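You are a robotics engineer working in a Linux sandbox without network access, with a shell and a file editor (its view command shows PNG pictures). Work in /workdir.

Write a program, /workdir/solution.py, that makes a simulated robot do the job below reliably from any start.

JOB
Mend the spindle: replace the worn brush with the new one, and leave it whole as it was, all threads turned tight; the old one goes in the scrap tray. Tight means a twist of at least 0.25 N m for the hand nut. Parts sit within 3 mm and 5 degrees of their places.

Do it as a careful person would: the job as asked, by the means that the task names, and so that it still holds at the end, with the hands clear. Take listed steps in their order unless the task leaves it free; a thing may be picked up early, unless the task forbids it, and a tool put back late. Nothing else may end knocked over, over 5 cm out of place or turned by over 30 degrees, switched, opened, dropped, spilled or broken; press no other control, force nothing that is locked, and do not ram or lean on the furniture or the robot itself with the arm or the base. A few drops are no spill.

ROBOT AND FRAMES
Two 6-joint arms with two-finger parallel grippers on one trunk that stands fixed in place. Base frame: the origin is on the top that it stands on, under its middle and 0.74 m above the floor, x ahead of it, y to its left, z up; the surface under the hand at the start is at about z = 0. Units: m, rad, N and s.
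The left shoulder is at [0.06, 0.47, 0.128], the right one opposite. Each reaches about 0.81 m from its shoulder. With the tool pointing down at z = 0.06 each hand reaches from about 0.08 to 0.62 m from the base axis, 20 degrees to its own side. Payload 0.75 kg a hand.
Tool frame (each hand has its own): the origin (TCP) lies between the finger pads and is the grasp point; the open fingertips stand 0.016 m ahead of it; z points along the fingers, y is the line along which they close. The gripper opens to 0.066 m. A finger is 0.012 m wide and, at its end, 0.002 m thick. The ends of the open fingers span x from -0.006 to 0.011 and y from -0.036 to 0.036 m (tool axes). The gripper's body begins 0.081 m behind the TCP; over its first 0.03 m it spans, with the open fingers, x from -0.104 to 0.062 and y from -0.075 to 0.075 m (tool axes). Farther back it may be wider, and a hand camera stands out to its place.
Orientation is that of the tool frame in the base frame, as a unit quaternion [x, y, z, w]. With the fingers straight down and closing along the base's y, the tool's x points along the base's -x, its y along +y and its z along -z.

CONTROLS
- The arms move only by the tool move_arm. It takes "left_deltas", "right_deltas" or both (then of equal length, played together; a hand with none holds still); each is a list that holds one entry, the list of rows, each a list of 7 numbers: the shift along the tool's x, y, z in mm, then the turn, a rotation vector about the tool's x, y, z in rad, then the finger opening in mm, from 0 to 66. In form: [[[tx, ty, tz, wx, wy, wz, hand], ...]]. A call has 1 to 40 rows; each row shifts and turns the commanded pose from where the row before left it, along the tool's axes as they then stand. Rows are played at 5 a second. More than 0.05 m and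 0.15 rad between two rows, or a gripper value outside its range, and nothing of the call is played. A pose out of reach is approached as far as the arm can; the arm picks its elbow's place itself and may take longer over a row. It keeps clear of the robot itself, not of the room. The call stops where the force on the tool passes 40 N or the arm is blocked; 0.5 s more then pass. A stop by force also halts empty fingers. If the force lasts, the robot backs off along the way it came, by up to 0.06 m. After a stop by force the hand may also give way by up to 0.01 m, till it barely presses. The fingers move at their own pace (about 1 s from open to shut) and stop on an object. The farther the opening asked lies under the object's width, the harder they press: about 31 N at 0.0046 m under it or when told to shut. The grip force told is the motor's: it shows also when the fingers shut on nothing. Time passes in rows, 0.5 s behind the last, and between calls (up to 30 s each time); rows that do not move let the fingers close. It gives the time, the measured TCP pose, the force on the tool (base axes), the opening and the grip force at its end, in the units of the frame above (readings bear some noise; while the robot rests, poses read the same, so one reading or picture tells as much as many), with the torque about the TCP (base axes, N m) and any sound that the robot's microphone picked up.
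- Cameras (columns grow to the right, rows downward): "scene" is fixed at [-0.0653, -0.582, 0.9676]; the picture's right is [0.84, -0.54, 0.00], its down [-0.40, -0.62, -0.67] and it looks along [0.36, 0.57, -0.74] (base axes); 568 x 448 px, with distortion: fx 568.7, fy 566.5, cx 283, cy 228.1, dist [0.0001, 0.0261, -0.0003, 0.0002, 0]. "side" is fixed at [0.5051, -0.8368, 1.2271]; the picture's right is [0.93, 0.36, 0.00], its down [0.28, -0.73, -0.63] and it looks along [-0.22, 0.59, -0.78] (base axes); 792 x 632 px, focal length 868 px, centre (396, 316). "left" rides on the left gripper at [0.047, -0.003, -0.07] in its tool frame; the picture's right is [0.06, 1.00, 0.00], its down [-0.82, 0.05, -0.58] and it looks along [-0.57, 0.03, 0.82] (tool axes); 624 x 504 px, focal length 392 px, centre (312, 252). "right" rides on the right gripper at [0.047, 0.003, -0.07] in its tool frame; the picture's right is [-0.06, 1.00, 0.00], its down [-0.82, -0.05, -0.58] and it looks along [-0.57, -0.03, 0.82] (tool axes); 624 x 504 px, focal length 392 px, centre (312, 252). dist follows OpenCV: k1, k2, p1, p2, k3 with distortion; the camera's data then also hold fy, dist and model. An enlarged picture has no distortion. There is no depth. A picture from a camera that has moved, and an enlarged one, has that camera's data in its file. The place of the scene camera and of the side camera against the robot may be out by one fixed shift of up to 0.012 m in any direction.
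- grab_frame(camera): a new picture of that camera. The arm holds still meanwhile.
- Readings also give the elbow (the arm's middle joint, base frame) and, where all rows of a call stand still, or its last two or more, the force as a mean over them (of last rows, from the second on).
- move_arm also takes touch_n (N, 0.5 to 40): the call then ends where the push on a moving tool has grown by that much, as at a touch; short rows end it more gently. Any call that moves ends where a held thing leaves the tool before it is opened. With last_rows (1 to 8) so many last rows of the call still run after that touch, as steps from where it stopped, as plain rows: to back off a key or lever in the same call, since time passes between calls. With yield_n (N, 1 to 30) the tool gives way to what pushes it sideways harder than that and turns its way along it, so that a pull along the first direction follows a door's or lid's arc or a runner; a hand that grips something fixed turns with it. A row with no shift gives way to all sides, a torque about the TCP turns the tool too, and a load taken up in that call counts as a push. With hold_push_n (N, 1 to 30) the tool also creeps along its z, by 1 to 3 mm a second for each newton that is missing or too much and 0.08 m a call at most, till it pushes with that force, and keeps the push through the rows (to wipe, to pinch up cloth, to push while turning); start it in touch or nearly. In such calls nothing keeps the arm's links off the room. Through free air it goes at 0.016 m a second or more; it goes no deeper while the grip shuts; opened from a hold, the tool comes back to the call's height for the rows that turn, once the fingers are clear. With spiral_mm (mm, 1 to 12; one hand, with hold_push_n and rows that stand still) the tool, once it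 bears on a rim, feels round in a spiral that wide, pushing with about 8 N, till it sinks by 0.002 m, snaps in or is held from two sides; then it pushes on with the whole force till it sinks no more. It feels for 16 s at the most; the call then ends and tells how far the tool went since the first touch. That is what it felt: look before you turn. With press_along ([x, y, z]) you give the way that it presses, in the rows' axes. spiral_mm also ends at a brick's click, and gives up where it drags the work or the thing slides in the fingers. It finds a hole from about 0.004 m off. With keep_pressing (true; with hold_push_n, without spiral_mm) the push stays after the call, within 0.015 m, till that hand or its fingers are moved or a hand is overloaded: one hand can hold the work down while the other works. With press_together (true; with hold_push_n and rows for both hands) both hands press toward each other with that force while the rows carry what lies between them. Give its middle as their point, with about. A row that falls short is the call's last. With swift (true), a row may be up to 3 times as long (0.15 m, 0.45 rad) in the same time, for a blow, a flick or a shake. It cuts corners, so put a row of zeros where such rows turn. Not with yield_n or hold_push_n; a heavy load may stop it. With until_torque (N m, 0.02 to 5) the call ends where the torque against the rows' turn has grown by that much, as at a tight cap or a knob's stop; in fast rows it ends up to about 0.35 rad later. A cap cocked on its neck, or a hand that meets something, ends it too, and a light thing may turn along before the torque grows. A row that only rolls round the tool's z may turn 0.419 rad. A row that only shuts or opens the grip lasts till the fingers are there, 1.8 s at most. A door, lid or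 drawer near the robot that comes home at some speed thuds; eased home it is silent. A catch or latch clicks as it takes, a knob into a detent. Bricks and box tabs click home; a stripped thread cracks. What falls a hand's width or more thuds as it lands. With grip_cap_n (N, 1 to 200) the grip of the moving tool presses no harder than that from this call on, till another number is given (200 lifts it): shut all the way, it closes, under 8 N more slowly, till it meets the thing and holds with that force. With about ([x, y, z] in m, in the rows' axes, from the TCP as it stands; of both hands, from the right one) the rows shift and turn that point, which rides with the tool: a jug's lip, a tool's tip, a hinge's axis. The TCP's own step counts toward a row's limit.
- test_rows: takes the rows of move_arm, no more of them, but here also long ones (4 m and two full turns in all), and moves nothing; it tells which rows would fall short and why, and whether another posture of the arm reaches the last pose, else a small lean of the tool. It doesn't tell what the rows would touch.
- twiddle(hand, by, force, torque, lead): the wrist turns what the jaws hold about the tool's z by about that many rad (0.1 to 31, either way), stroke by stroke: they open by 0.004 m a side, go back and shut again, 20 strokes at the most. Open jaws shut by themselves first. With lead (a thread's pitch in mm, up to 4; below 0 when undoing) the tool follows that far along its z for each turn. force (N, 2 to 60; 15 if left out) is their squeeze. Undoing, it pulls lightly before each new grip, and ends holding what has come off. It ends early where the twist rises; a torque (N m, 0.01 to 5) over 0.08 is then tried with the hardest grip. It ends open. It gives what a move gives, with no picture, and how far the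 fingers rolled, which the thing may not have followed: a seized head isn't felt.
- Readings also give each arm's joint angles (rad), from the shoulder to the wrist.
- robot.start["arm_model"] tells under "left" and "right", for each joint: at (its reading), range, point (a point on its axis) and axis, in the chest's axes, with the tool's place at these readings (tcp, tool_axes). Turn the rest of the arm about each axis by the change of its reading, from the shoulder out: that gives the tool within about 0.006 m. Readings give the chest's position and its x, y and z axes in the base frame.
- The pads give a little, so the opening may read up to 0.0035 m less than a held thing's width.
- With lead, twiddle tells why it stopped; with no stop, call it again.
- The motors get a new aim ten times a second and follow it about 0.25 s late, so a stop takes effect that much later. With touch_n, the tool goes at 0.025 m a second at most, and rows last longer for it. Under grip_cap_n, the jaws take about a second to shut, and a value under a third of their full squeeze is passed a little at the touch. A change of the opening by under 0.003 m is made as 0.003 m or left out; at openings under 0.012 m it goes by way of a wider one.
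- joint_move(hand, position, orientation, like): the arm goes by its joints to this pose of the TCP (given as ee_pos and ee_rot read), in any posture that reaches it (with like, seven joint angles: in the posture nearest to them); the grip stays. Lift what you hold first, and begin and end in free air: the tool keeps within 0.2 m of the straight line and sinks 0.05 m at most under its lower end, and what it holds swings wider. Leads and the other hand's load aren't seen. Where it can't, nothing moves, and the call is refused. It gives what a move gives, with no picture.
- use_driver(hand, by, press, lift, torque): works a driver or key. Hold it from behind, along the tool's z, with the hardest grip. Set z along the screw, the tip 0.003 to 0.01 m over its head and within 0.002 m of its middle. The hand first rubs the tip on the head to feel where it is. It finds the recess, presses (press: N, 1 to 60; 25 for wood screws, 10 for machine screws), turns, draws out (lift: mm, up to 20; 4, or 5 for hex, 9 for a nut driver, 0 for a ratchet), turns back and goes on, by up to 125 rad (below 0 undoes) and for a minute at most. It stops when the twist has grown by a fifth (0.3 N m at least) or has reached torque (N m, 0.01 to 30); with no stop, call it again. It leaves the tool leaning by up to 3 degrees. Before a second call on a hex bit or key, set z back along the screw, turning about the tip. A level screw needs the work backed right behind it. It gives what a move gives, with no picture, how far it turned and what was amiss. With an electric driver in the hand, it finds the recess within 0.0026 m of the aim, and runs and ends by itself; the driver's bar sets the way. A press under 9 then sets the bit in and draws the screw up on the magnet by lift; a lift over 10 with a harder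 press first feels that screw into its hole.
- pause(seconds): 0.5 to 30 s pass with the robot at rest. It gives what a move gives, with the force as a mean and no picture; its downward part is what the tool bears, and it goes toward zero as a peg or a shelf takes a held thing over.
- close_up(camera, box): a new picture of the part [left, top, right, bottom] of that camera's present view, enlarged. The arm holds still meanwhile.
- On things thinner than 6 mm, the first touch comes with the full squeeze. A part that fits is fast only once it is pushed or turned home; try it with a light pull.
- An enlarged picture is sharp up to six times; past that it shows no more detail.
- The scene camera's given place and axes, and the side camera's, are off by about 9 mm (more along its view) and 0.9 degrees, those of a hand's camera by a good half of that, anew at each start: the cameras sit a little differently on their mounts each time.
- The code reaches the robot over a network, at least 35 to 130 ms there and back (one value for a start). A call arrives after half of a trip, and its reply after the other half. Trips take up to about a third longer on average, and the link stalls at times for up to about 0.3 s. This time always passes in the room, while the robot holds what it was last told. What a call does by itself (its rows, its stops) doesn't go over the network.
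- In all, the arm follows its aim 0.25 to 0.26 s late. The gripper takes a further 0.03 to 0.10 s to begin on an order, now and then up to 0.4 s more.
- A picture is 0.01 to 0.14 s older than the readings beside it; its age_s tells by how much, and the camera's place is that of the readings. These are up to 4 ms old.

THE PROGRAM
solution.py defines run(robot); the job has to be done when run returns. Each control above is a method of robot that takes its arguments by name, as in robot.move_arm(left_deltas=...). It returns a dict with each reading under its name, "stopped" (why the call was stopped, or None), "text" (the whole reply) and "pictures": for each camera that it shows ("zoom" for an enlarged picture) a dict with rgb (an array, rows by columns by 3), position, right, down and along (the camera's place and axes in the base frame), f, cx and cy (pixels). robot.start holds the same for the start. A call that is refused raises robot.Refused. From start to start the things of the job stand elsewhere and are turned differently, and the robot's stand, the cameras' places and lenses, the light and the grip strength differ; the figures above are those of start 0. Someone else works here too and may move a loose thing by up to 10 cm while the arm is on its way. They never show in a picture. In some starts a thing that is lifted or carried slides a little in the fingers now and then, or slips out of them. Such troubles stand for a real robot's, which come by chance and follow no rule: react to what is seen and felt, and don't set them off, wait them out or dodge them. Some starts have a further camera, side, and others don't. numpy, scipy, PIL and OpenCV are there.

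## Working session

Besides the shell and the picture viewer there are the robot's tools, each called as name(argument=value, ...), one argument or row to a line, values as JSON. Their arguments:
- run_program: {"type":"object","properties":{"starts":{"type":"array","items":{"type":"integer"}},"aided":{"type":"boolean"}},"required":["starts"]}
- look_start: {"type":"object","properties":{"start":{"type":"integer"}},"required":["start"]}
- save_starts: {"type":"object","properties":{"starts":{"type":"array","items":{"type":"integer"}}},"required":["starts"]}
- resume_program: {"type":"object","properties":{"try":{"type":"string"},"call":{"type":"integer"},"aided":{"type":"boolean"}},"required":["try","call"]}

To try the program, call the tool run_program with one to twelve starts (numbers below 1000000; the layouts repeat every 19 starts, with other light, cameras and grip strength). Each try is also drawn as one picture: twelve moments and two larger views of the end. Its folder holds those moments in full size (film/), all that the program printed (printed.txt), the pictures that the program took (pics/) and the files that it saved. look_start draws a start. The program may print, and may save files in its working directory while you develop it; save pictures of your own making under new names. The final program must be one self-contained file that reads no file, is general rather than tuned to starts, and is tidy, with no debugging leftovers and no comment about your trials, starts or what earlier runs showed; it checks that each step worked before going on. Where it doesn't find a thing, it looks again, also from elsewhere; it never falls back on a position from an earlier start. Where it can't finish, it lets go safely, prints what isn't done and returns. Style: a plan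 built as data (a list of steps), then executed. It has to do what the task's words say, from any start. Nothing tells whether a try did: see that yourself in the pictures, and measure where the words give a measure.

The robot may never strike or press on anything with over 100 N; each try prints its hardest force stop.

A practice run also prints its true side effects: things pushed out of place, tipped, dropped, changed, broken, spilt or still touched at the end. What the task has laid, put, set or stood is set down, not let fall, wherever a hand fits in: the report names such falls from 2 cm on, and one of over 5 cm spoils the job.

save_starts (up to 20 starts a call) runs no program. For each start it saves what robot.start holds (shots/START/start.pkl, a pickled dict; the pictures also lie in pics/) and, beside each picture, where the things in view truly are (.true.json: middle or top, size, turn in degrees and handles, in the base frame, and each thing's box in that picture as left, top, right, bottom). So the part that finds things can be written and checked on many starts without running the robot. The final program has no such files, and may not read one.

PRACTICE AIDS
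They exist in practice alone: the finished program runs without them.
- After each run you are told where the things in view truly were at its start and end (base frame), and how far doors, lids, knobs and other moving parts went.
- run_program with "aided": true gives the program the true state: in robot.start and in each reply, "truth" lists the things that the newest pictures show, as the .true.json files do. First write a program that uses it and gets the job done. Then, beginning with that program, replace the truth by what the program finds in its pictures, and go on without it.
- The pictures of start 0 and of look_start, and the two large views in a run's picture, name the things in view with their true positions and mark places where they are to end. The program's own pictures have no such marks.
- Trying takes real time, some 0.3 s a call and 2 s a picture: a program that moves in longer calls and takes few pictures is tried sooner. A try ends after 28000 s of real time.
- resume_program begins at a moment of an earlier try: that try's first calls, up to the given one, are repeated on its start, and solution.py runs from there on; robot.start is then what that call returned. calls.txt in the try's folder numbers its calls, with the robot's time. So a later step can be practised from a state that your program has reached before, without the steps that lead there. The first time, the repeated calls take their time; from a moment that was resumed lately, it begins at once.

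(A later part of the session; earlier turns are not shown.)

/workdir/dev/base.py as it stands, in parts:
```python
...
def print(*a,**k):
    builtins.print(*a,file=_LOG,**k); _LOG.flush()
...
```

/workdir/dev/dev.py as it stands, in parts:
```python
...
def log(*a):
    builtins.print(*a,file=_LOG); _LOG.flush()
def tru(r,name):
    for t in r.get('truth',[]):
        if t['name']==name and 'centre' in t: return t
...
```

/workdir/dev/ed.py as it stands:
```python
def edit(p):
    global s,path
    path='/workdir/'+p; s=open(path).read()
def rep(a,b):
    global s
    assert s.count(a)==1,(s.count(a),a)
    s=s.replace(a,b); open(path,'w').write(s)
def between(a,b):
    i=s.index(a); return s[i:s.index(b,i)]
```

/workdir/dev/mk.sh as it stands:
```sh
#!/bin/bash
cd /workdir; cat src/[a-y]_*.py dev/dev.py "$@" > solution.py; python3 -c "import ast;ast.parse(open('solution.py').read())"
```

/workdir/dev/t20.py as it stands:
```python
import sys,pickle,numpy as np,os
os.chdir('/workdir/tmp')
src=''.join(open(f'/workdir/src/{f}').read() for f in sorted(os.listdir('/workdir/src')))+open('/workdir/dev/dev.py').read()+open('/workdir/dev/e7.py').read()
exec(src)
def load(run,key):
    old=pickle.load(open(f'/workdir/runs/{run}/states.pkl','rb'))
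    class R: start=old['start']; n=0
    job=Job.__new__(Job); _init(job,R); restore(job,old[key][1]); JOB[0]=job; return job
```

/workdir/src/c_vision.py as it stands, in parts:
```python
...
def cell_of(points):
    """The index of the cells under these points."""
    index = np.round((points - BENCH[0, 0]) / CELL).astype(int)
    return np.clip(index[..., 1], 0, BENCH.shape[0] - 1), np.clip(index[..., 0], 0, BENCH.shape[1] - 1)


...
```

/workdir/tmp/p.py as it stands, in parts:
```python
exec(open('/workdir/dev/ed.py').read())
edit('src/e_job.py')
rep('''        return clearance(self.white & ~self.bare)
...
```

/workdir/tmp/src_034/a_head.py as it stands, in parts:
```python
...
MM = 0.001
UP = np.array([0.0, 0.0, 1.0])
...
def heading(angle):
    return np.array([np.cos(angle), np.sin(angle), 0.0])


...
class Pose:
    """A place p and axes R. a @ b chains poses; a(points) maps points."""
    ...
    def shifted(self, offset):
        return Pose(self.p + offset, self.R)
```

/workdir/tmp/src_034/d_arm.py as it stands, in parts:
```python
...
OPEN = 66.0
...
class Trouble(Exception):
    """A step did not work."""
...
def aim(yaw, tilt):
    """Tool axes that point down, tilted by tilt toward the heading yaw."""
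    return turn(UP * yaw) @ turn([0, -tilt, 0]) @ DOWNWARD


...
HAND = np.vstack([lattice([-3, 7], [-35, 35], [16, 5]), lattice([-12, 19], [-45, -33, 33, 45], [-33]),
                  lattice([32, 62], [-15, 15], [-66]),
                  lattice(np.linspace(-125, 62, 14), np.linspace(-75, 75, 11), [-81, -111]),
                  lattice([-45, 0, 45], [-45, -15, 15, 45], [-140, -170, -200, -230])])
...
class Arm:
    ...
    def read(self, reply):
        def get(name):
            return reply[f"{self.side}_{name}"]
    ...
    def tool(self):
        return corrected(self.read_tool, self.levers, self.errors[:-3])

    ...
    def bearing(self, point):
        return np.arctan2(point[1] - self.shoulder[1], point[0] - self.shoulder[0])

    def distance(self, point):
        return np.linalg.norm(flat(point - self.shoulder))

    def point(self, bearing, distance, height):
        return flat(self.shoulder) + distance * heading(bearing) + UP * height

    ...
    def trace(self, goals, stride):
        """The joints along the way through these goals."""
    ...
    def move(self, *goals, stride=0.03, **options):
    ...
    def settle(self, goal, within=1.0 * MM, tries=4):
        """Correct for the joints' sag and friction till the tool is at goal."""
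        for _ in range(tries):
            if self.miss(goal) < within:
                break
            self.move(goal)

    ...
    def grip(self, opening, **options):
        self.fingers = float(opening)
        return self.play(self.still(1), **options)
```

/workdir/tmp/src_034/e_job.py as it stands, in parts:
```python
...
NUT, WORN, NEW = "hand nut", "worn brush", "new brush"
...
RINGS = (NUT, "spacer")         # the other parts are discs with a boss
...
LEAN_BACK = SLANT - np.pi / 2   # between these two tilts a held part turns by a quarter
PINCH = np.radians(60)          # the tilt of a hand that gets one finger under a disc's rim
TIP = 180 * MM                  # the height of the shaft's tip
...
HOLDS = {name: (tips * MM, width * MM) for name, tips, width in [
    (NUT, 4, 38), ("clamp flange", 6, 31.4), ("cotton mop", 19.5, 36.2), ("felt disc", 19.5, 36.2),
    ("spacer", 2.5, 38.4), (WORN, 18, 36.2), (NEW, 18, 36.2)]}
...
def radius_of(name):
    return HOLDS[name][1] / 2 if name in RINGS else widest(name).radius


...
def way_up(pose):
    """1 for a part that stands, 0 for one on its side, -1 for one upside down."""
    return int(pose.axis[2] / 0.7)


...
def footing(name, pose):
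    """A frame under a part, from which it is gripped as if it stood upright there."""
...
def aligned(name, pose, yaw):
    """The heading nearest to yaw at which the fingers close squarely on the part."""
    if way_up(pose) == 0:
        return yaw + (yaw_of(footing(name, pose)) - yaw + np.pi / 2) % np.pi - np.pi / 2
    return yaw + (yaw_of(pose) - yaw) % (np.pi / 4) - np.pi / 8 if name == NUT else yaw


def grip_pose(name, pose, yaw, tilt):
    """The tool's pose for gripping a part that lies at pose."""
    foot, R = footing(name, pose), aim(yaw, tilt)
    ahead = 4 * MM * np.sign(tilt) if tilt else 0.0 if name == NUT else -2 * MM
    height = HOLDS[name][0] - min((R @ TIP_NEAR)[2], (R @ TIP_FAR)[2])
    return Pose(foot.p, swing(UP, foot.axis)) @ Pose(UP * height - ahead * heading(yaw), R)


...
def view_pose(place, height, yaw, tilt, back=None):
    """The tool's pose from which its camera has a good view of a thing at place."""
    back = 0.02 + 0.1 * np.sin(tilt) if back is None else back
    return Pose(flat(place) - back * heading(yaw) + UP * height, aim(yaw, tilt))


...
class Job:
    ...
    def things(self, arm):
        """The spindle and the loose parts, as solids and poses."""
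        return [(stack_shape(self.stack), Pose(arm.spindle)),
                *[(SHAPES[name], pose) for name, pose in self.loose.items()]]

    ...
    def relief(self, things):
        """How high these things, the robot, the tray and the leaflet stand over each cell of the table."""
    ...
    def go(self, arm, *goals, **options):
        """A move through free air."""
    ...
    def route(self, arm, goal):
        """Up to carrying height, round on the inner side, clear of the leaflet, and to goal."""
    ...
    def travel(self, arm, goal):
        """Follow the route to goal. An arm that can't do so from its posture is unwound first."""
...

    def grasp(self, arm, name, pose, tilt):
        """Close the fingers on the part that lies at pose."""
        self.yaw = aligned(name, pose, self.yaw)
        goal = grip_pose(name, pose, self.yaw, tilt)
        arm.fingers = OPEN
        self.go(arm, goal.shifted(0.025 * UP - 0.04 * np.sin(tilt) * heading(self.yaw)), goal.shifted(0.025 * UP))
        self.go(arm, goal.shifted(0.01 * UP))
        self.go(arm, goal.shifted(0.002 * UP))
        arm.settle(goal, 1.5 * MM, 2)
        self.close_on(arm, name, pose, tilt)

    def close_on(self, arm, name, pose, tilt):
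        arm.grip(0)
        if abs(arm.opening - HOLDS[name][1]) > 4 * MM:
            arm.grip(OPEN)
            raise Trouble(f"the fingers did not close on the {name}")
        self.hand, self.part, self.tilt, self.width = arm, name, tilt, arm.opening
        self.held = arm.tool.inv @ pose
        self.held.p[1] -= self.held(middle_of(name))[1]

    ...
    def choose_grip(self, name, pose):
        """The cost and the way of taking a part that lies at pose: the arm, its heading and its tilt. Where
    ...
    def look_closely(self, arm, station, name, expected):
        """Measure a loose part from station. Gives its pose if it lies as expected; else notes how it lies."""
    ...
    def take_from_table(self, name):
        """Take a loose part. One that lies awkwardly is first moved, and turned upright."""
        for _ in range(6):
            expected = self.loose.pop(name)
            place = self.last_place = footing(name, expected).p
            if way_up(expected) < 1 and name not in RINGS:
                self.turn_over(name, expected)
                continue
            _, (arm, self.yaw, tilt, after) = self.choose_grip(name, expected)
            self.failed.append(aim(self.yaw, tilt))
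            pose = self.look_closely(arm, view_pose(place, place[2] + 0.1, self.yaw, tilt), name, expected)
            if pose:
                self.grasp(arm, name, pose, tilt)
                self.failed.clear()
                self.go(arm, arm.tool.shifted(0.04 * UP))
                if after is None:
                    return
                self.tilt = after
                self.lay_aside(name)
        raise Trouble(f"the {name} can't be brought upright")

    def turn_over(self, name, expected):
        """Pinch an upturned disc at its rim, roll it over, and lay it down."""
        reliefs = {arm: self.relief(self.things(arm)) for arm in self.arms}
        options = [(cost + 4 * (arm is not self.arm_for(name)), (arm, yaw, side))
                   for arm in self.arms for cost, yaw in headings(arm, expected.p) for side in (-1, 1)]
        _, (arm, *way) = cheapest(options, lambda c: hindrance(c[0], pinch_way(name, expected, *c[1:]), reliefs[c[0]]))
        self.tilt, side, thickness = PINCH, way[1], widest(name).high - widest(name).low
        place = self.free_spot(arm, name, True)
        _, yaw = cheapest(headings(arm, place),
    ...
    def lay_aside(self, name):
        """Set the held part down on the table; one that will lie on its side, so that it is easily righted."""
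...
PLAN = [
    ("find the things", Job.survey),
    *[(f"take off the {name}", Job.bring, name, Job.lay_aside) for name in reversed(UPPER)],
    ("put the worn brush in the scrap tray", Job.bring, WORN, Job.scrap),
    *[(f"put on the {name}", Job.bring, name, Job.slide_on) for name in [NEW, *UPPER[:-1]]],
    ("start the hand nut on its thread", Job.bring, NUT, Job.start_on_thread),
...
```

```bash
cd /workdir && python3 - <<'E'
exec(open('/workdir/dev/t20.py').read())
job=load('036_start75','r89'); arm=job.near; rel=job.relief(job.things(arm))
pose=Pose([0.174,0.388,0.003]); b=arm.bearing(pose.p); tilt=LEAN_BACK; yaw=b+0.14
pts=view_pose(pose.p,0.1,yaw,tilt)(HAND); d=rel[cell_of(pts)]-pts[:,2]
builtins.print(np.c_[HAND[d>0]*1000,pts[d>0]*1000,d[d>0]*1000])
im=np.dstack([np.uint8(np.clip(rel*900,0,255)),np.uint8(job.bare*90),np.uint8(job.white*200)])
im[cell_of(pts)]=(255,255,255)
cv2.imwrite('/workdir/tmp/a.jpg',cv2.resize(im[::-1],None,fx=2.5,fy=2.5,interpolation=0))
E
```

```text
[[-125.     45.   -111.    379.46  331.03  110.51  159.49]
 [-110.62   45.   -111.    369.42  336.3   119.37  150.63]
 [-125.     60.    -81.    370.07  352.89   86.87  183.13]
 [-125.     60.   -111.    386.43  344.31  110.51  159.49]
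 [-110.62   60.   -111.    376.39  349.58  119.37  150.63]
 [-125.     75.    -81.    377.04  366.18   86.87  183.13]
 [-125.     75.   -111.    393.39  357.6   110.51  159.49]
 [-110.62   75.   -111.    383.36  362.86  119.37  150.63]
 [ -96.23   75.   -111.    373.32  368.13  128.22  141.78]
 [ -45.     45.   -200.    372.15  334.86  229.9    40.1 ]
 [ -45.     45.   -230.    388.51  326.28  253.54   16.46]]
```

View /workdir/tmp/a.jpg

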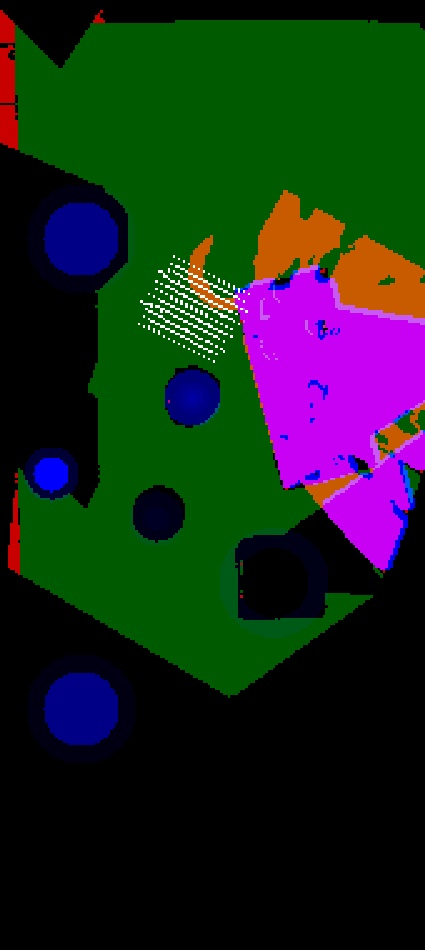

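```bash
cd /workdir && python3 - <<'E'
exec(open('/workdir/dev/ed.py').read())
edit('src/e_job.py')
rep('''PINCH = np.radians(60) ''','''TUCK = np.radians(-20)          # the tilt of a hand that grips close by its arm's foot
PINCH = np.radians(60) ''')
rep(between('    def grasp(self, arm, name, pose, tilt):','        self.hand, self.part, self.tilt, self.width'),'''    def grasp(self, arm, name, pose, tilt, squarely=True):
        """Close the fingers on the part that lies at pose: squarely, or across it as it happens to lie."""
        if squarely:
            self.yaw = aligned(name, pose, self.yaw)
        goal = grip_pose(name, pose, self.yaw, tilt)
        arm.fingers = OPEN
        self.go(arm, goal.shifted(0.025 * UP - 0.04 * np.sin(tilt) * heading(self.yaw)), goal.shifted(0.025 * UP))
        self.go(arm, goal.shifted(0.01 * UP))
        self.go(arm, goal.shifted(0.002 * UP))
        arm.settle(goal, 1.5 * MM, 2)
        self.close_on(arm, name, pose, tilt, 4 * MM if squarely else 27 * MM)

    def close_on(self, arm, name, pose, tilt, slack=4 * MM):
        arm.grip(0)
        if abs(arm.opening - HOLDS[name][1]) > slack:
            arm.grip(OPEN)
            raise Trouble(f"the fingers did not close on the {name}")
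''')
rep(between('            if way_up(expected) < 1 and name not in RINGS:\n                self.turn_over','    def turn_over'),'''            nearest = min(self.arms, key=lambda arm: arm.distance(place))
            upturned = way_up(expected) < 1 and name not in RINGS
            if nearest.distance(place) < 0.19 and not (upturned and 2 * radius_of(name) > OPEN * MM):
                self.pull_out(nearest, name, expected)
            elif upturned:
                self.turn_over(name, expected)
            elif self.pick_up(name, expected):
                return
        raise Trouble(f"the {name} can't be brought upright")

    def pick_up(self, name, expected):
        """Grip a loose part, and tell whether it is held as the work needs. If not, it is laid down anew."""
        place = footing(name, expected).p
        _, (arm, self.yaw, tilt, after) = self.choose_grip(name, expected)
        self.failed.append(aim(self.yaw, tilt))
        pose = self.look_closely(arm, view_pose(place, place[2] + 0.1, self.yaw, tilt), name, expected)
        if pose is None:
            return False
        self.grasp(arm, name, pose, tilt)
        self.failed.clear()
        self.go(arm, arm.tool.shifted(0.04 * UP))
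        if after is not None:
            self.tilt = after
            self.lay_aside(name)
        return after is None

    def pull_out(self, arm, name, expected):
        """Move a part away from the arm's foot, where only a hand that heads straight ahead gets at it."""
        place = footing(name, expected).p
        self.yaw = arm.bearing(place)
        pose = self.look_closely(arm, view_pose(place, place[2] + 0.1, self.yaw, TUCK), name, expected)
        if pose:
            self.grasp(arm, name, pose, TUCK, squarely=False)
            self.go(arm, arm.tool.shifted(0.02 * UP), arm.tool.shifted(0.05 * UP + 0.04 * heading(self.yaw)))
            self.lay_aside(name)

''')
E
cat > dev/e13.py <<'E'

# stage: drop parts by the foot
_lay=Job.lay_aside; DONE=set()
def truth_of(job,name):
    for cam in ('scene','side','left','right'):
        try: t=tru(job.robot.grab_frame(camera=cam),name)
        except job.robot.Refused: continue
        if t: return [round(v*1000) for v in t['centre']],t.get('tilt'),round(1000*job.near.distance(np.array(t['centre'])))
def s_lay(job,name):
    if name in DONE or name not in STAGE: return _lay(job,name)
    DONE.add(name); arm=job.hand
    rng=np.random.default_rng(int(abs(job.robot.start['left_ee_pos'][0]*1e4+job.robot.start['right_ee_pos'][2]*1e6))+len(DONE)+SEED)
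    for _ in range(50):
        tilt=rng.uniform(-1.25,-0.35) if name in RINGS else rng.uniform(-0.6,-0.3); b=rng.uniform(0.1,0.7); r=rng.uniform(0.122,0.14)+(0.02 if radius_of(name)>0.04 else 0)
        R=aim(b,tilt); z=max(0.045,0.04-(HAND@R.T)[:,2].min())
        way=[Pose(arm.point(b,0.2,0.2),aim(b,0)),Pose(arm.point(b,0.17,z+0.02),R),Pose(arm.point(b,r,z),R)]
        try: arm.trace(job.route(arm,way[0])+way[1:],0.04); break
        except OutOfReach: pass
    job.travel(arm,way[0]); job.go(arm,*way[1:]); job.last_place=job.underside; job.hand=None; arm.grip(OPEN); arm.move(way[1],way[0])
    msg=f'DROP {name} -> {truth_of(job,name)}'; log(msg); builtins.print(msg)
    raise Trouble('staged')
Job.lay_aside=s_lay
STAGE=(NUT,'clamp flange','felt disc','spacer'); SEED=0
PLAN[:]=PLAN[:6]
E
dev/mk.sh dev/e7.py dev/e13.py; sed -n '/def take_from_table/,/def pick_up/p' src/e_job.py
```

```text
    def take_from_table(self, name):
        """Take a loose part. One that lies awkwardly is first moved, and turned upright."""
        for _ in range(6):
            expected = self.loose.pop(name)
            place = self.last_place = footing(name, expected).p
            nearest = min(self.arms, key=lambda arm: arm.distance(place))
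            upturned = way_up(expected) < 1 and name not in RINGS
            if nearest.distance(place) < 0.19 and not (upturned and 2 * radius_of(name) > OPEN * MM):
                self.pull_out(nearest, name, expected)
            elif upturned:
                self.turn_over(name, expected)
            elif self.pick_up(name, expected):
                return
        raise Trouble(f"the {name} can't be brought upright")

    def pick_up(self, name, expected):
```

run_program(
  starts=[0,1,2,3,4,5,6,7,8,9,10,18],
  aided=true,
)

```text
start 0: the program ran to its end; ended at 332 s after 152 calls; force stops 0; side effects: none; picture: runs/039_start0/film.png
truly, at the start (base frame, m): new brush middle [0.178, -0.146, 0.016], turned 81.0 degrees; felt disc middle [0.28, 0.2, 0.1], turned -90.0 degrees; cotton mop middle [0.28, 0.2, 0.131], turned -90.0 degrees; clamp flange middle [0.28, 0.2, 0.155], turned -90.0 degrees; hand nut middle [0.28, 0.2, 0.174], turned -90.0 degrees; worn brush middle [0.28, 0.2, 0.056], turned -90.0 degrees; scrap tray top [0.44, -0.175, 0.004], turned -90.0 degrees; leaflet middle [0.546, 0.352, 0.133], turned -78.0 degrees
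truly, at the end (base frame, m): new brush middle [0.178, -0.146, 0.016], turned 81.0 degrees; spacer middle [0.195, 0.007, 0.007], turned -115.0 degrees; felt disc middle [0.353, 0.674, 0.016], turned -4.0 degrees; cotton mop middle [0.214, 0.658, 0.016], turned 12.0 degrees; clamp flange middle [0.284, 0.566, 0.009], turned -15.0 degrees; hand nut middle [0.295, 0.412, 0.011], turned -174.0 degrees; worn brush middle [0.28, 0.2, 0.056], turned -91.0 degrees; scrap tray top [0.44, -0.175, 0.004], turned -90.0 degrees; scrap tray middle [0.44, -0.175, 0.013], turned -90.0 degrees
The spindle is mended. @152

start 1: the program ran to its end; ended at 343 s after 160 calls; force stops 0; side effects: none; picture: runs/039_start1/film.png
truly, at the start (base frame, m): new brush middle [0.124, -0.074, 0.016], turned 75.0 degrees; felt disc middle [0.23, 0.15, 0.1], turned -90.0 degrees; cotton mop middle [0.23, 0.15, 0.131], turned -90.0 degrees; clamp flange middle [0.23, 0.15, 0.155], turned -90.0 degrees; hand nut middle [0.23, 0.15, 0.174], turned -90.0 degrees; worn brush middle [0.23, 0.15, 0.056], turned -90.0 degrees; scrap tray top [0.39, -0.225, 0.004], turned -90.0 degrees; leaflet middle [0.491, 0.306, 0.133], turned -71.0 degrees; scrap tray middle [0.39, -0.225, 0.013], turned -90.0 degrees
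truly, at the end (base frame, m): new brush middle [0.124, -0.074, 0.016], turned 75.0 degrees; spacer middle [0.512, 0.673, 0.007], turned -47.0 degrees; felt disc middle [0.196, 0.677, 0.016], turned 30.0 degrees; cotton mop middle [0.368, 0.635, 0.016], turned 0.0 degrees; clamp flange middle [0.252, 0.345, 0.009], turned -57.0 degrees; hand nut middle [0.267, 0.594, 0.011], turned -127.0 degrees; worn brush middle [0.23, 0.15, 0.056], turned -90.0 degrees; scrap tray top [0.39, -0.225, 0.004], turned -90.0 degrees; leaflet middle [0.491, 0.306, 0.133], turned -71.0 degrees; scrap tray middle [0.39, -0.225, 0.013], turned -90.0 degrees
The spindle is mended. @160

start 2: the program ran to its end; ended at 334 s after 158 calls; force stops 0; side effects: none; picture: runs/039_start2/film.png
truly, at the start (base frame, m): new brush middle [0.325, 0.06, 0.016], turned -37.0 degrees; felt disc middle [0.23, 0.2, 0.1], turned -90.0 degrees; cotton mop middle [0.23, 0.2, 0.131], turned -90.0 degrees; clamp flange middle [0.23, 0.2, 0.155], turned -90.0 degrees; hand nut middle [0.23, 0.2, 0.174], turned -90.0 degrees; worn brush middle [0.23, 0.2, 0.056], turned -90.0 degrees; scrap tray top [0.39, -0.175, 0.004], turned -90.0 degrees; leaflet middle [0.6, 0.108, 0.133], turned -88.0 degrees; scrap tray middle [0.39, -0.175, 0.013], turned -90.0 degrees
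truly, at the end (base frame, m): new brush middle [0.325, 0.06, 0.016], turned -37.0 degrees; spacer middle [0.442, 0.56, 0.007], turned -11.0 degrees; felt disc middle [0.211, -0.011, 0.016], turned -104.0 degrees; cotton mop middle [0.4, 0.414, 0.016], turned -40.0 degrees; clamp flange middle [0.302, 0.499, 0.009], turned -13.0 degrees; hand nut middle [0.296, 0.4, 0.011], turned -174.0 degrees; worn brush middle [0.23, 0.2, 0.056], turned -90.0 degrees; scrap tray top [0.39, -0.175, 0.004], turned -90.0 degrees; scrap tray middle [0.39, -0.175, 0.013], turned -90.0 degrees
The spindle is mended. @158

start 3: the program ran to its end; ended at 323 s after 152 calls; force stops 0; side effects: none; picture: runs/039_start3/film.png
truly, at the start (base frame, m): new brush middle [0.285, -0.194, 0.016], turned 135.0 degrees; felt disc middle [0.28, 0.15, 0.1], turned -90.0 degrees; cotton mop middle [0.28, 0.15, 0.131], turned -90.0 degrees; clamp flange middle [0.28, 0.15, 0.155], turned -90.0 degrees; hand nut middle [0.28, 0.15, 0.174], turned -90.0 degrees; worn brush middle [0.28, 0.15, 0.056], turned -90.0 degrees; scrap tray top [0.316, -0.014, 0.004], turned -75.0 degrees; scrap tray middle [0.316, -0.014, 0.013], turned -75.0 degrees; leaflet middle [0.592, 0.16, 0.133], turned -96.0 degrees
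truly, at the end (base frame, m): new brush middle [0.285, -0.194, 0.016], turned 135.0 degrees; spacer middle [0.454, 0.517, 0.007], turned -36.0 degrees; felt disc middle [0.288, 0.578, 0.016], turned -3.0 degrees; cotton mop middle [0.392, 0.381, 0.016], turned -41.0 degrees; clamp flange middle [0.311, 0.463, 0.009], turned -23.0 degrees; hand nut middle [0.289, 0.363, 0.011], turned 175.0 degrees; worn brush middle [0.28, 0.15, 0.056], turned -90.0 degrees; scrap tray top [0.316, -0.014, 0.004], turned -75.0 degrees; leaflet middle [0.592, 0.16, 0.133], turned -96.0 degrees
The spindle is mended. @152

start 4: the program ran to its end; ended at 333 s after 157 calls; force stops 0; side effects: none; picture: runs/039_start4/film.png
truly, at the start (base frame, m): new brush middle [0.307, -0.217, 0.016], turned 39.0 degrees; felt disc middle [0.23, 0.2, 0.1], turned -90.0 degrees; cotton mop middle [0.23, 0.2, 0.131], turned -90.0 degrees; clamp flange middle [0.23, 0.2, 0.155], turned -90.0 degrees; hand nut middle [0.23, 0.2, 0.174], turned -90.0 degrees; worn brush middle [0.23, 0.2, 0.056], turned -90.0 degrees; scrap tray top [0.255, -0.008, 0.004], turned 147.0 degrees; leaflet middle [0.541, 0.092, 0.133], turned -102.0 degrees; scrap tray middle [0.255, -0.008, 0.013], turned 147.0 degrees
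truly, at the end (base frame, m): new brush middle [0.307, -0.217, 0.016], turned 39.0 degrees; spacer middle [0.433, 0.577, 0.007], turned -11.0 degrees; felt disc middle [0.258, 0.609, 0.016], turned 4.0 degrees; cotton mop middle [0.402, 0.428, 0.016], turned -38.0 degrees; clamp flange middle [0.301, 0.504, 0.009], turned -12.0 degrees; hand nut middle [0.296, 0.404, 0.011], turned -173.0 degrees; worn brush middle [0.23, 0.2, 0.056], turned -90.0 degrees; scrap tray top [0.255, -0.008, 0.004], turned 147.0 degrees; scrap tray middle [0.255, -0.008, 0.013], turned 147.0 degrees
The spindle is mended. @157

start 5: the program ran to its end; ended at 349 s after 159 calls; force stops 0; side effects: none; picture: runs/039_start5/film.png
truly, at the start (base frame, m): new brush middle [0.212, 0.074, 0.016], turned -5.0 degrees; felt disc middle [0.28, 0.2, 0.1], turned -90.0 degrees; cotton mop middle [0.28, 0.2, 0.131], turned -90.0 degrees; clamp flange middle [0.28, 0.2, 0.155], turned -90.0 degrees; hand nut middle [0.28, 0.2, 0.174], turned -90.0 degrees; worn brush middle [0.28, 0.2, 0.056], turned -90.0 degrees; scrap tray top [0.254, -0.217, 0.004], turned -52.0 degrees; leaflet middle [0.586, 0.333, 0.133], turned -108.0 degrees; scrap tray middle [0.254, -0.217, 0.013], turned -52.0 degrees
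truly, at the end (base frame, m): new brush middle [0.212, 0.074, 0.016], turned -5.0 degrees; spacer middle [0.392, 0.706, 0.007], turned -7.0 degrees; felt disc middle [0.412, 0.557, 0.016], turned -24.0 degrees; cotton mop middle [0.263, 0.616, 0.016], turned -1.0 degrees; clamp flange middle [0.308, 0.51, 0.009], turned -28.0 degrees; hand nut middle [0.303, 0.41, 0.011], turned -172.0 degrees; worn brush middle [0.28, 0.2, 0.056], turned -90.0 degrees; scrap tray top [0.254, -0.217, 0.004], turned -52.0 degrees; scrap tray middle [0.254, -0.217, 0.013], turned -52.0 degrees; leaflet middle [0.586, 0.333, 0.133], turned -108.0 degrees
The spindle is mended. @159

start 6: the program ran to its end; ended at 335 s after 156 calls; force stops 0; side effects: none; picture: runs/039_start6/film.png
truly, at the start (base frame, m): new brush middle [0.257, -0.015, 0.016], turned -116.0 degrees; felt disc middle [0.28, 0.15, 0.1], turned -90.0 degrees; cotton mop middle [0.28, 0.15, 0.131], turned -90.0 degrees; clamp flange middle [0.28, 0.15, 0.155], turned -90.0 degrees; hand nut middle [0.28, 0.15, 0.174], turned -90.0 degrees; worn brush middle [0.28, 0.15, 0.056], turned -90.0 degrees; scrap tray top [0.31, -0.206, 0.004], turned 30.0 degrees; leaflet middle [0.503, 0.278, 0.133], turned -83.0 degrees; scrap tray middle [0.31, -0.206, 0.013], turned 30.0 degrees
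truly, at the end (base frame, m): new brush middle [0.257, -0.015, 0.016], turned -116.0 degrees; spacer middle [0.327, 0.756, 0.007], turned -5.0 degrees; felt disc middle [0.379, 0.615, 0.016], turned -8.0 degrees; cotton mop middle [0.217, 0.653, 0.016], turned 16.0 degrees; clamp flange middle [0.278, 0.557, 0.009], turned -11.0 degrees; hand nut middle [0.266, 0.357, 0.011], turned 174.0 degrees; worn brush middle [0.28, 0.15, 0.056], turned -90.0 degrees; scrap tray top [0.31, -0.206, 0.004], turned 30.0 degrees; scrap tray middle [0.31, -0.206, 0.013], turned 30.0 degrees
The spindle is mended. @156

start 7: the program ran to its end; ended at 349 s after 159 calls; force stops 0; side effects: none; picture: runs/039_start7/film.png
truly, at the start (base frame, m): new brush middle [0.319, -0.258, 0.016], turned -3.0 degrees; felt disc middle [0.28, 0.1, 0.1], turned -90.0 degrees; cotton mop middle [0.28, 0.1, 0.131], turned -90.0 degrees; clamp flange middle [0.28, 0.1, 0.155], turned -90.0 degrees; hand nut middle [0.28, 0.1, 0.174], turned -90.0 degrees; worn brush middle [0.28, 0.1, 0.056], turned -90.0 degrees; scrap tray top [0.234, -0.073, 0.004], turned -137.0 degrees; scrap tray middle [0.234, -0.073, 0.013], turned -137.0 degrees; leaflet middle [0.544, -0.014, 0.133], turned -103.0 degrees
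truly, at the end (base frame, m): new brush middle [0.319, -0.258, 0.016], turned -3.0 degrees; spacer middle [0.44, 0.423, 0.007], turned -30.0 degrees; felt disc middle [0.158, 0.258, 0.016], turned -95.0 degrees; cotton mop middle [0.353, 0.3, 0.016], turned -61.0 degrees; clamp flange middle [0.289, 0.396, 0.009], turned -40.0 degrees; hand nut middle [0.239, 0.307, 0.011], turned 160.0 degrees; worn brush middle [0.28, 0.1, 0.056], turned -90.0 degrees; scrap tray top [0.234, -0.073, 0.004], turned -137.0 degrees; scrap tray middle [0.234, -0.073, 0.013], turned -137.0 degrees; leaflet middle [0.544, -0.014, 0.133], turned -103.0 degrees
The spindle is mended. @159

start 8: the program ran to its end; ended at 345 s after 155 calls; force stops 0; side effects: none; picture: runs/039_start8/film.png
truly, at the start (base frame, m): new brush middle [0.245, 0.022, 0.016], turned 102.0 degrees; felt disc middle [0.28, 0.15, 0.1], turned -90.0 degrees; cotton mop middle [0.28, 0.15, 0.131], turned -90.0 degrees; clamp flange middle [0.28, 0.15, 0.155], turned -90.0 degrees; hand nut middle [0.28, 0.15, 0.174], turned -90.0 degrees; worn brush middle [0.28, 0.15, 0.056], turned -90.0 degrees; scrap tray top [0.44, -0.225, 0.004], turned -90.0 degrees; leaflet middle [0.561, 0.117, 0.133], turned -95.0 degrees; scrap tray middle [0.44, -0.225, 0.013], turned -90.0 degrees
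truly, at the end (base frame, m): new brush middle [0.245, 0.022, 0.016], turned 102.0 degrees; spacer middle [0.423, 0.605, 0.007], turned -17.0 degrees; felt disc middle [0.272, 0.57, 0.016], turned -11.0 degrees; cotton mop middle [0.408, 0.454, 0.016], turned -39.0 degrees; clamp flange middle [0.292, 0.454, 0.009], turned -39.0 degrees; hand nut middle [0.266, 0.357, 0.011], turned 173.0 degrees; worn brush middle [0.28, 0.15, 0.056], turned -90.0 degrees; scrap tray top [0.44, -0.225, 0.004], turned -90.0 degrees; scrap tray middle [0.44, -0.225, 0.013], turned -90.0 degrees
The spindle is mended. @155

start 9: the program ran to its end; ended at 337 s after 161 calls; force stops 0; side effects: none; picture: runs/039_start9/film.png
truly, at the start (base frame, m): new brush middle [0.235, -0.048, 0.016], turned -58.0 degrees; felt disc middle [0.28, 0.15, 0.1], turned -90.0 degrees; cotton mop middle [0.28, 0.15, 0.131], turned -90.0 degrees; clamp flange middle [0.28, 0.15, 0.155], turned -90.0 degrees; hand nut middle [0.28, 0.15, 0.174], turned -90.0 degrees; worn brush middle [0.28, 0.15, 0.056], turned -90.0 degrees; scrap tray top [0.315, -0.267, 0.004], turned 39.0 degrees; leaflet middle [0.505, 0.173, 0.133], turned -108.0 degrees; scrap tray middle [0.315, -0.267, 0.013], turned 39.0 degrees
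truly, at the end (base frame, m): new brush middle [0.235, -0.048, 0.016], turned -58.0 degrees; spacer middle [0.389, 0.667, 0.007], turned -42.0 degrees; felt disc middle [0.395, 0.512, 0.016], turned -28.0 degrees; cotton mop middle [0.267, 0.576, 0.016], turned -8.0 degrees; clamp flange middle [0.293, 0.46, 0.009], turned -33.0 degrees; hand nut middle [0.275, 0.361, 0.011], turned 176.0 degrees; worn brush middle [0.28, 0.15, 0.056], turned -90.0 degrees; scrap tray top [0.315, -0.267, 0.004], turned 39.0 degrees; scrap tray middle [0.315, -0.267, 0.013], turned 39.0 degrees
The spindle is mended. @161

start 10: the program ran to its end; ended at 358 s after 160 calls; force stops 0; side effects: none; picture: runs/039_start10/film.png
truly, at the start (base frame, m): new brush middle [0.215, -0.02, 0.016], turned -83.0 degrees; felt disc middle [0.18, 0.15, 0.1], turned -90.0 degrees; cotton mop middle [0.18, 0.15, 0.131], turned -90.0 degrees; clamp flange middle [0.18, 0.15, 0.155], turned -90.0 degrees; hand nut middle [0.18, 0.15, 0.174], turned -90.0 degrees; worn brush middle [0.18, 0.15, 0.056], turned -90.0 degrees; scrap tray top [0.143, -0.256, 0.004], turned -18.0 degrees; leaflet middle [0.509, 0.25, 0.133], turned -86.0 degrees; scrap tray middle [0.143, -0.256, 0.013], turned -18.0 degrees
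truly, at the end (base frame, m): new brush middle [0.215, -0.02, 0.016], turned -83.0 degrees; spacer middle [0.342, 0.739, 0.007], turned 34.0 degrees; felt disc middle [0.39, 0.594, 0.016], turned 0.0 degrees; cotton mop middle [0.231, 0.633, 0.016], turned 22.0 degrees; clamp flange middle [0.288, 0.535, 0.009], turned -6.0 degrees; hand nut middle [0.259, 0.345, 0.011], turned 171.0 degrees; worn brush middle [0.18, 0.15, 0.056], turned -90.0 degrees; scrap tray top [0.143, -0.256, 0.004], turned -18.0 degrees; scrap tray middle [0.143, -0.256, 0.013], turned -18.0 degrees
The spindle is mended. @160

start 18: the program ran to its end; ended at 348 s after 161 calls; force stops 0; side effects: none; picture: runs/039_start18/film.png
truly, at the start (base frame, m): new brush middle [0.21, -0.09, 0.016], turned 79.0 degrees; felt disc middle [0.28, 0.15, 0.1], turned -90.0 degrees; cotton mop middle [0.28, 0.15, 0.131], turned -90.0 degrees; clamp flange middle [0.28, 0.15, 0.155], turned -90.0 degrees; hand nut middle [0.28, 0.15, 0.174], turned -90.0 degrees; worn brush middle [0.28, 0.15, 0.056], turned -90.0 degrees; scrap tray top [0.44, -0.225, 0.004], turned -90.0 degrees; leaflet middle [0.505, 0.18, 0.133], turned -76.0 degrees; scrap tray middle [0.44, -0.225, 0.013], turned -90.0 degrees
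truly, at the end (base frame, m): new brush middle [0.21, -0.09, 0.016], turned 79.0 degrees; spacer middle [0.392, 0.672, 0.007], turned 1.0 degrees; felt disc middle [0.248, 0.343, 0.016], turned -68.0 degrees; cotton mop middle [0.398, 0.529, 0.016], turned -21.0 degrees; clamp flange middle [0.272, 0.576, 0.009], turned 4.0 degrees; hand nut middle [0.3, 0.481, 0.011], turned -155.0 degrees; worn brush middle [0.28, 0.15, 0.056], turned -90.0 degrees; scrap tray top [0.44, -0.225, 0.004], turned -90.0 degrees; scrap tray middle [0.44, -0.225, 0.013], turned -90.0 degrees
The spindle is mended. @161
```

```bash
cd /workdir && python3 - <<'E'
exec(open('/workdir/dev/ed.py').read())
edit('dev/e13.py')
rep('PLAN[:]=PLAN[:6]','PLAN[:]=[tuple(s_lay if x is _lay else x for x in step) for step in PLAN[:6]]')
E
dev/mk.sh dev/e7.py dev/e13.py; tail -3 solution.py
```

```text
Job.lay_aside=s_lay
STAGE=(NUT,'clamp flange','felt disc','spacer'); SEED=0
PLAN[:]=[tuple(s_lay if x is _lay else x for x in step) for step in PLAN[:6]]
```

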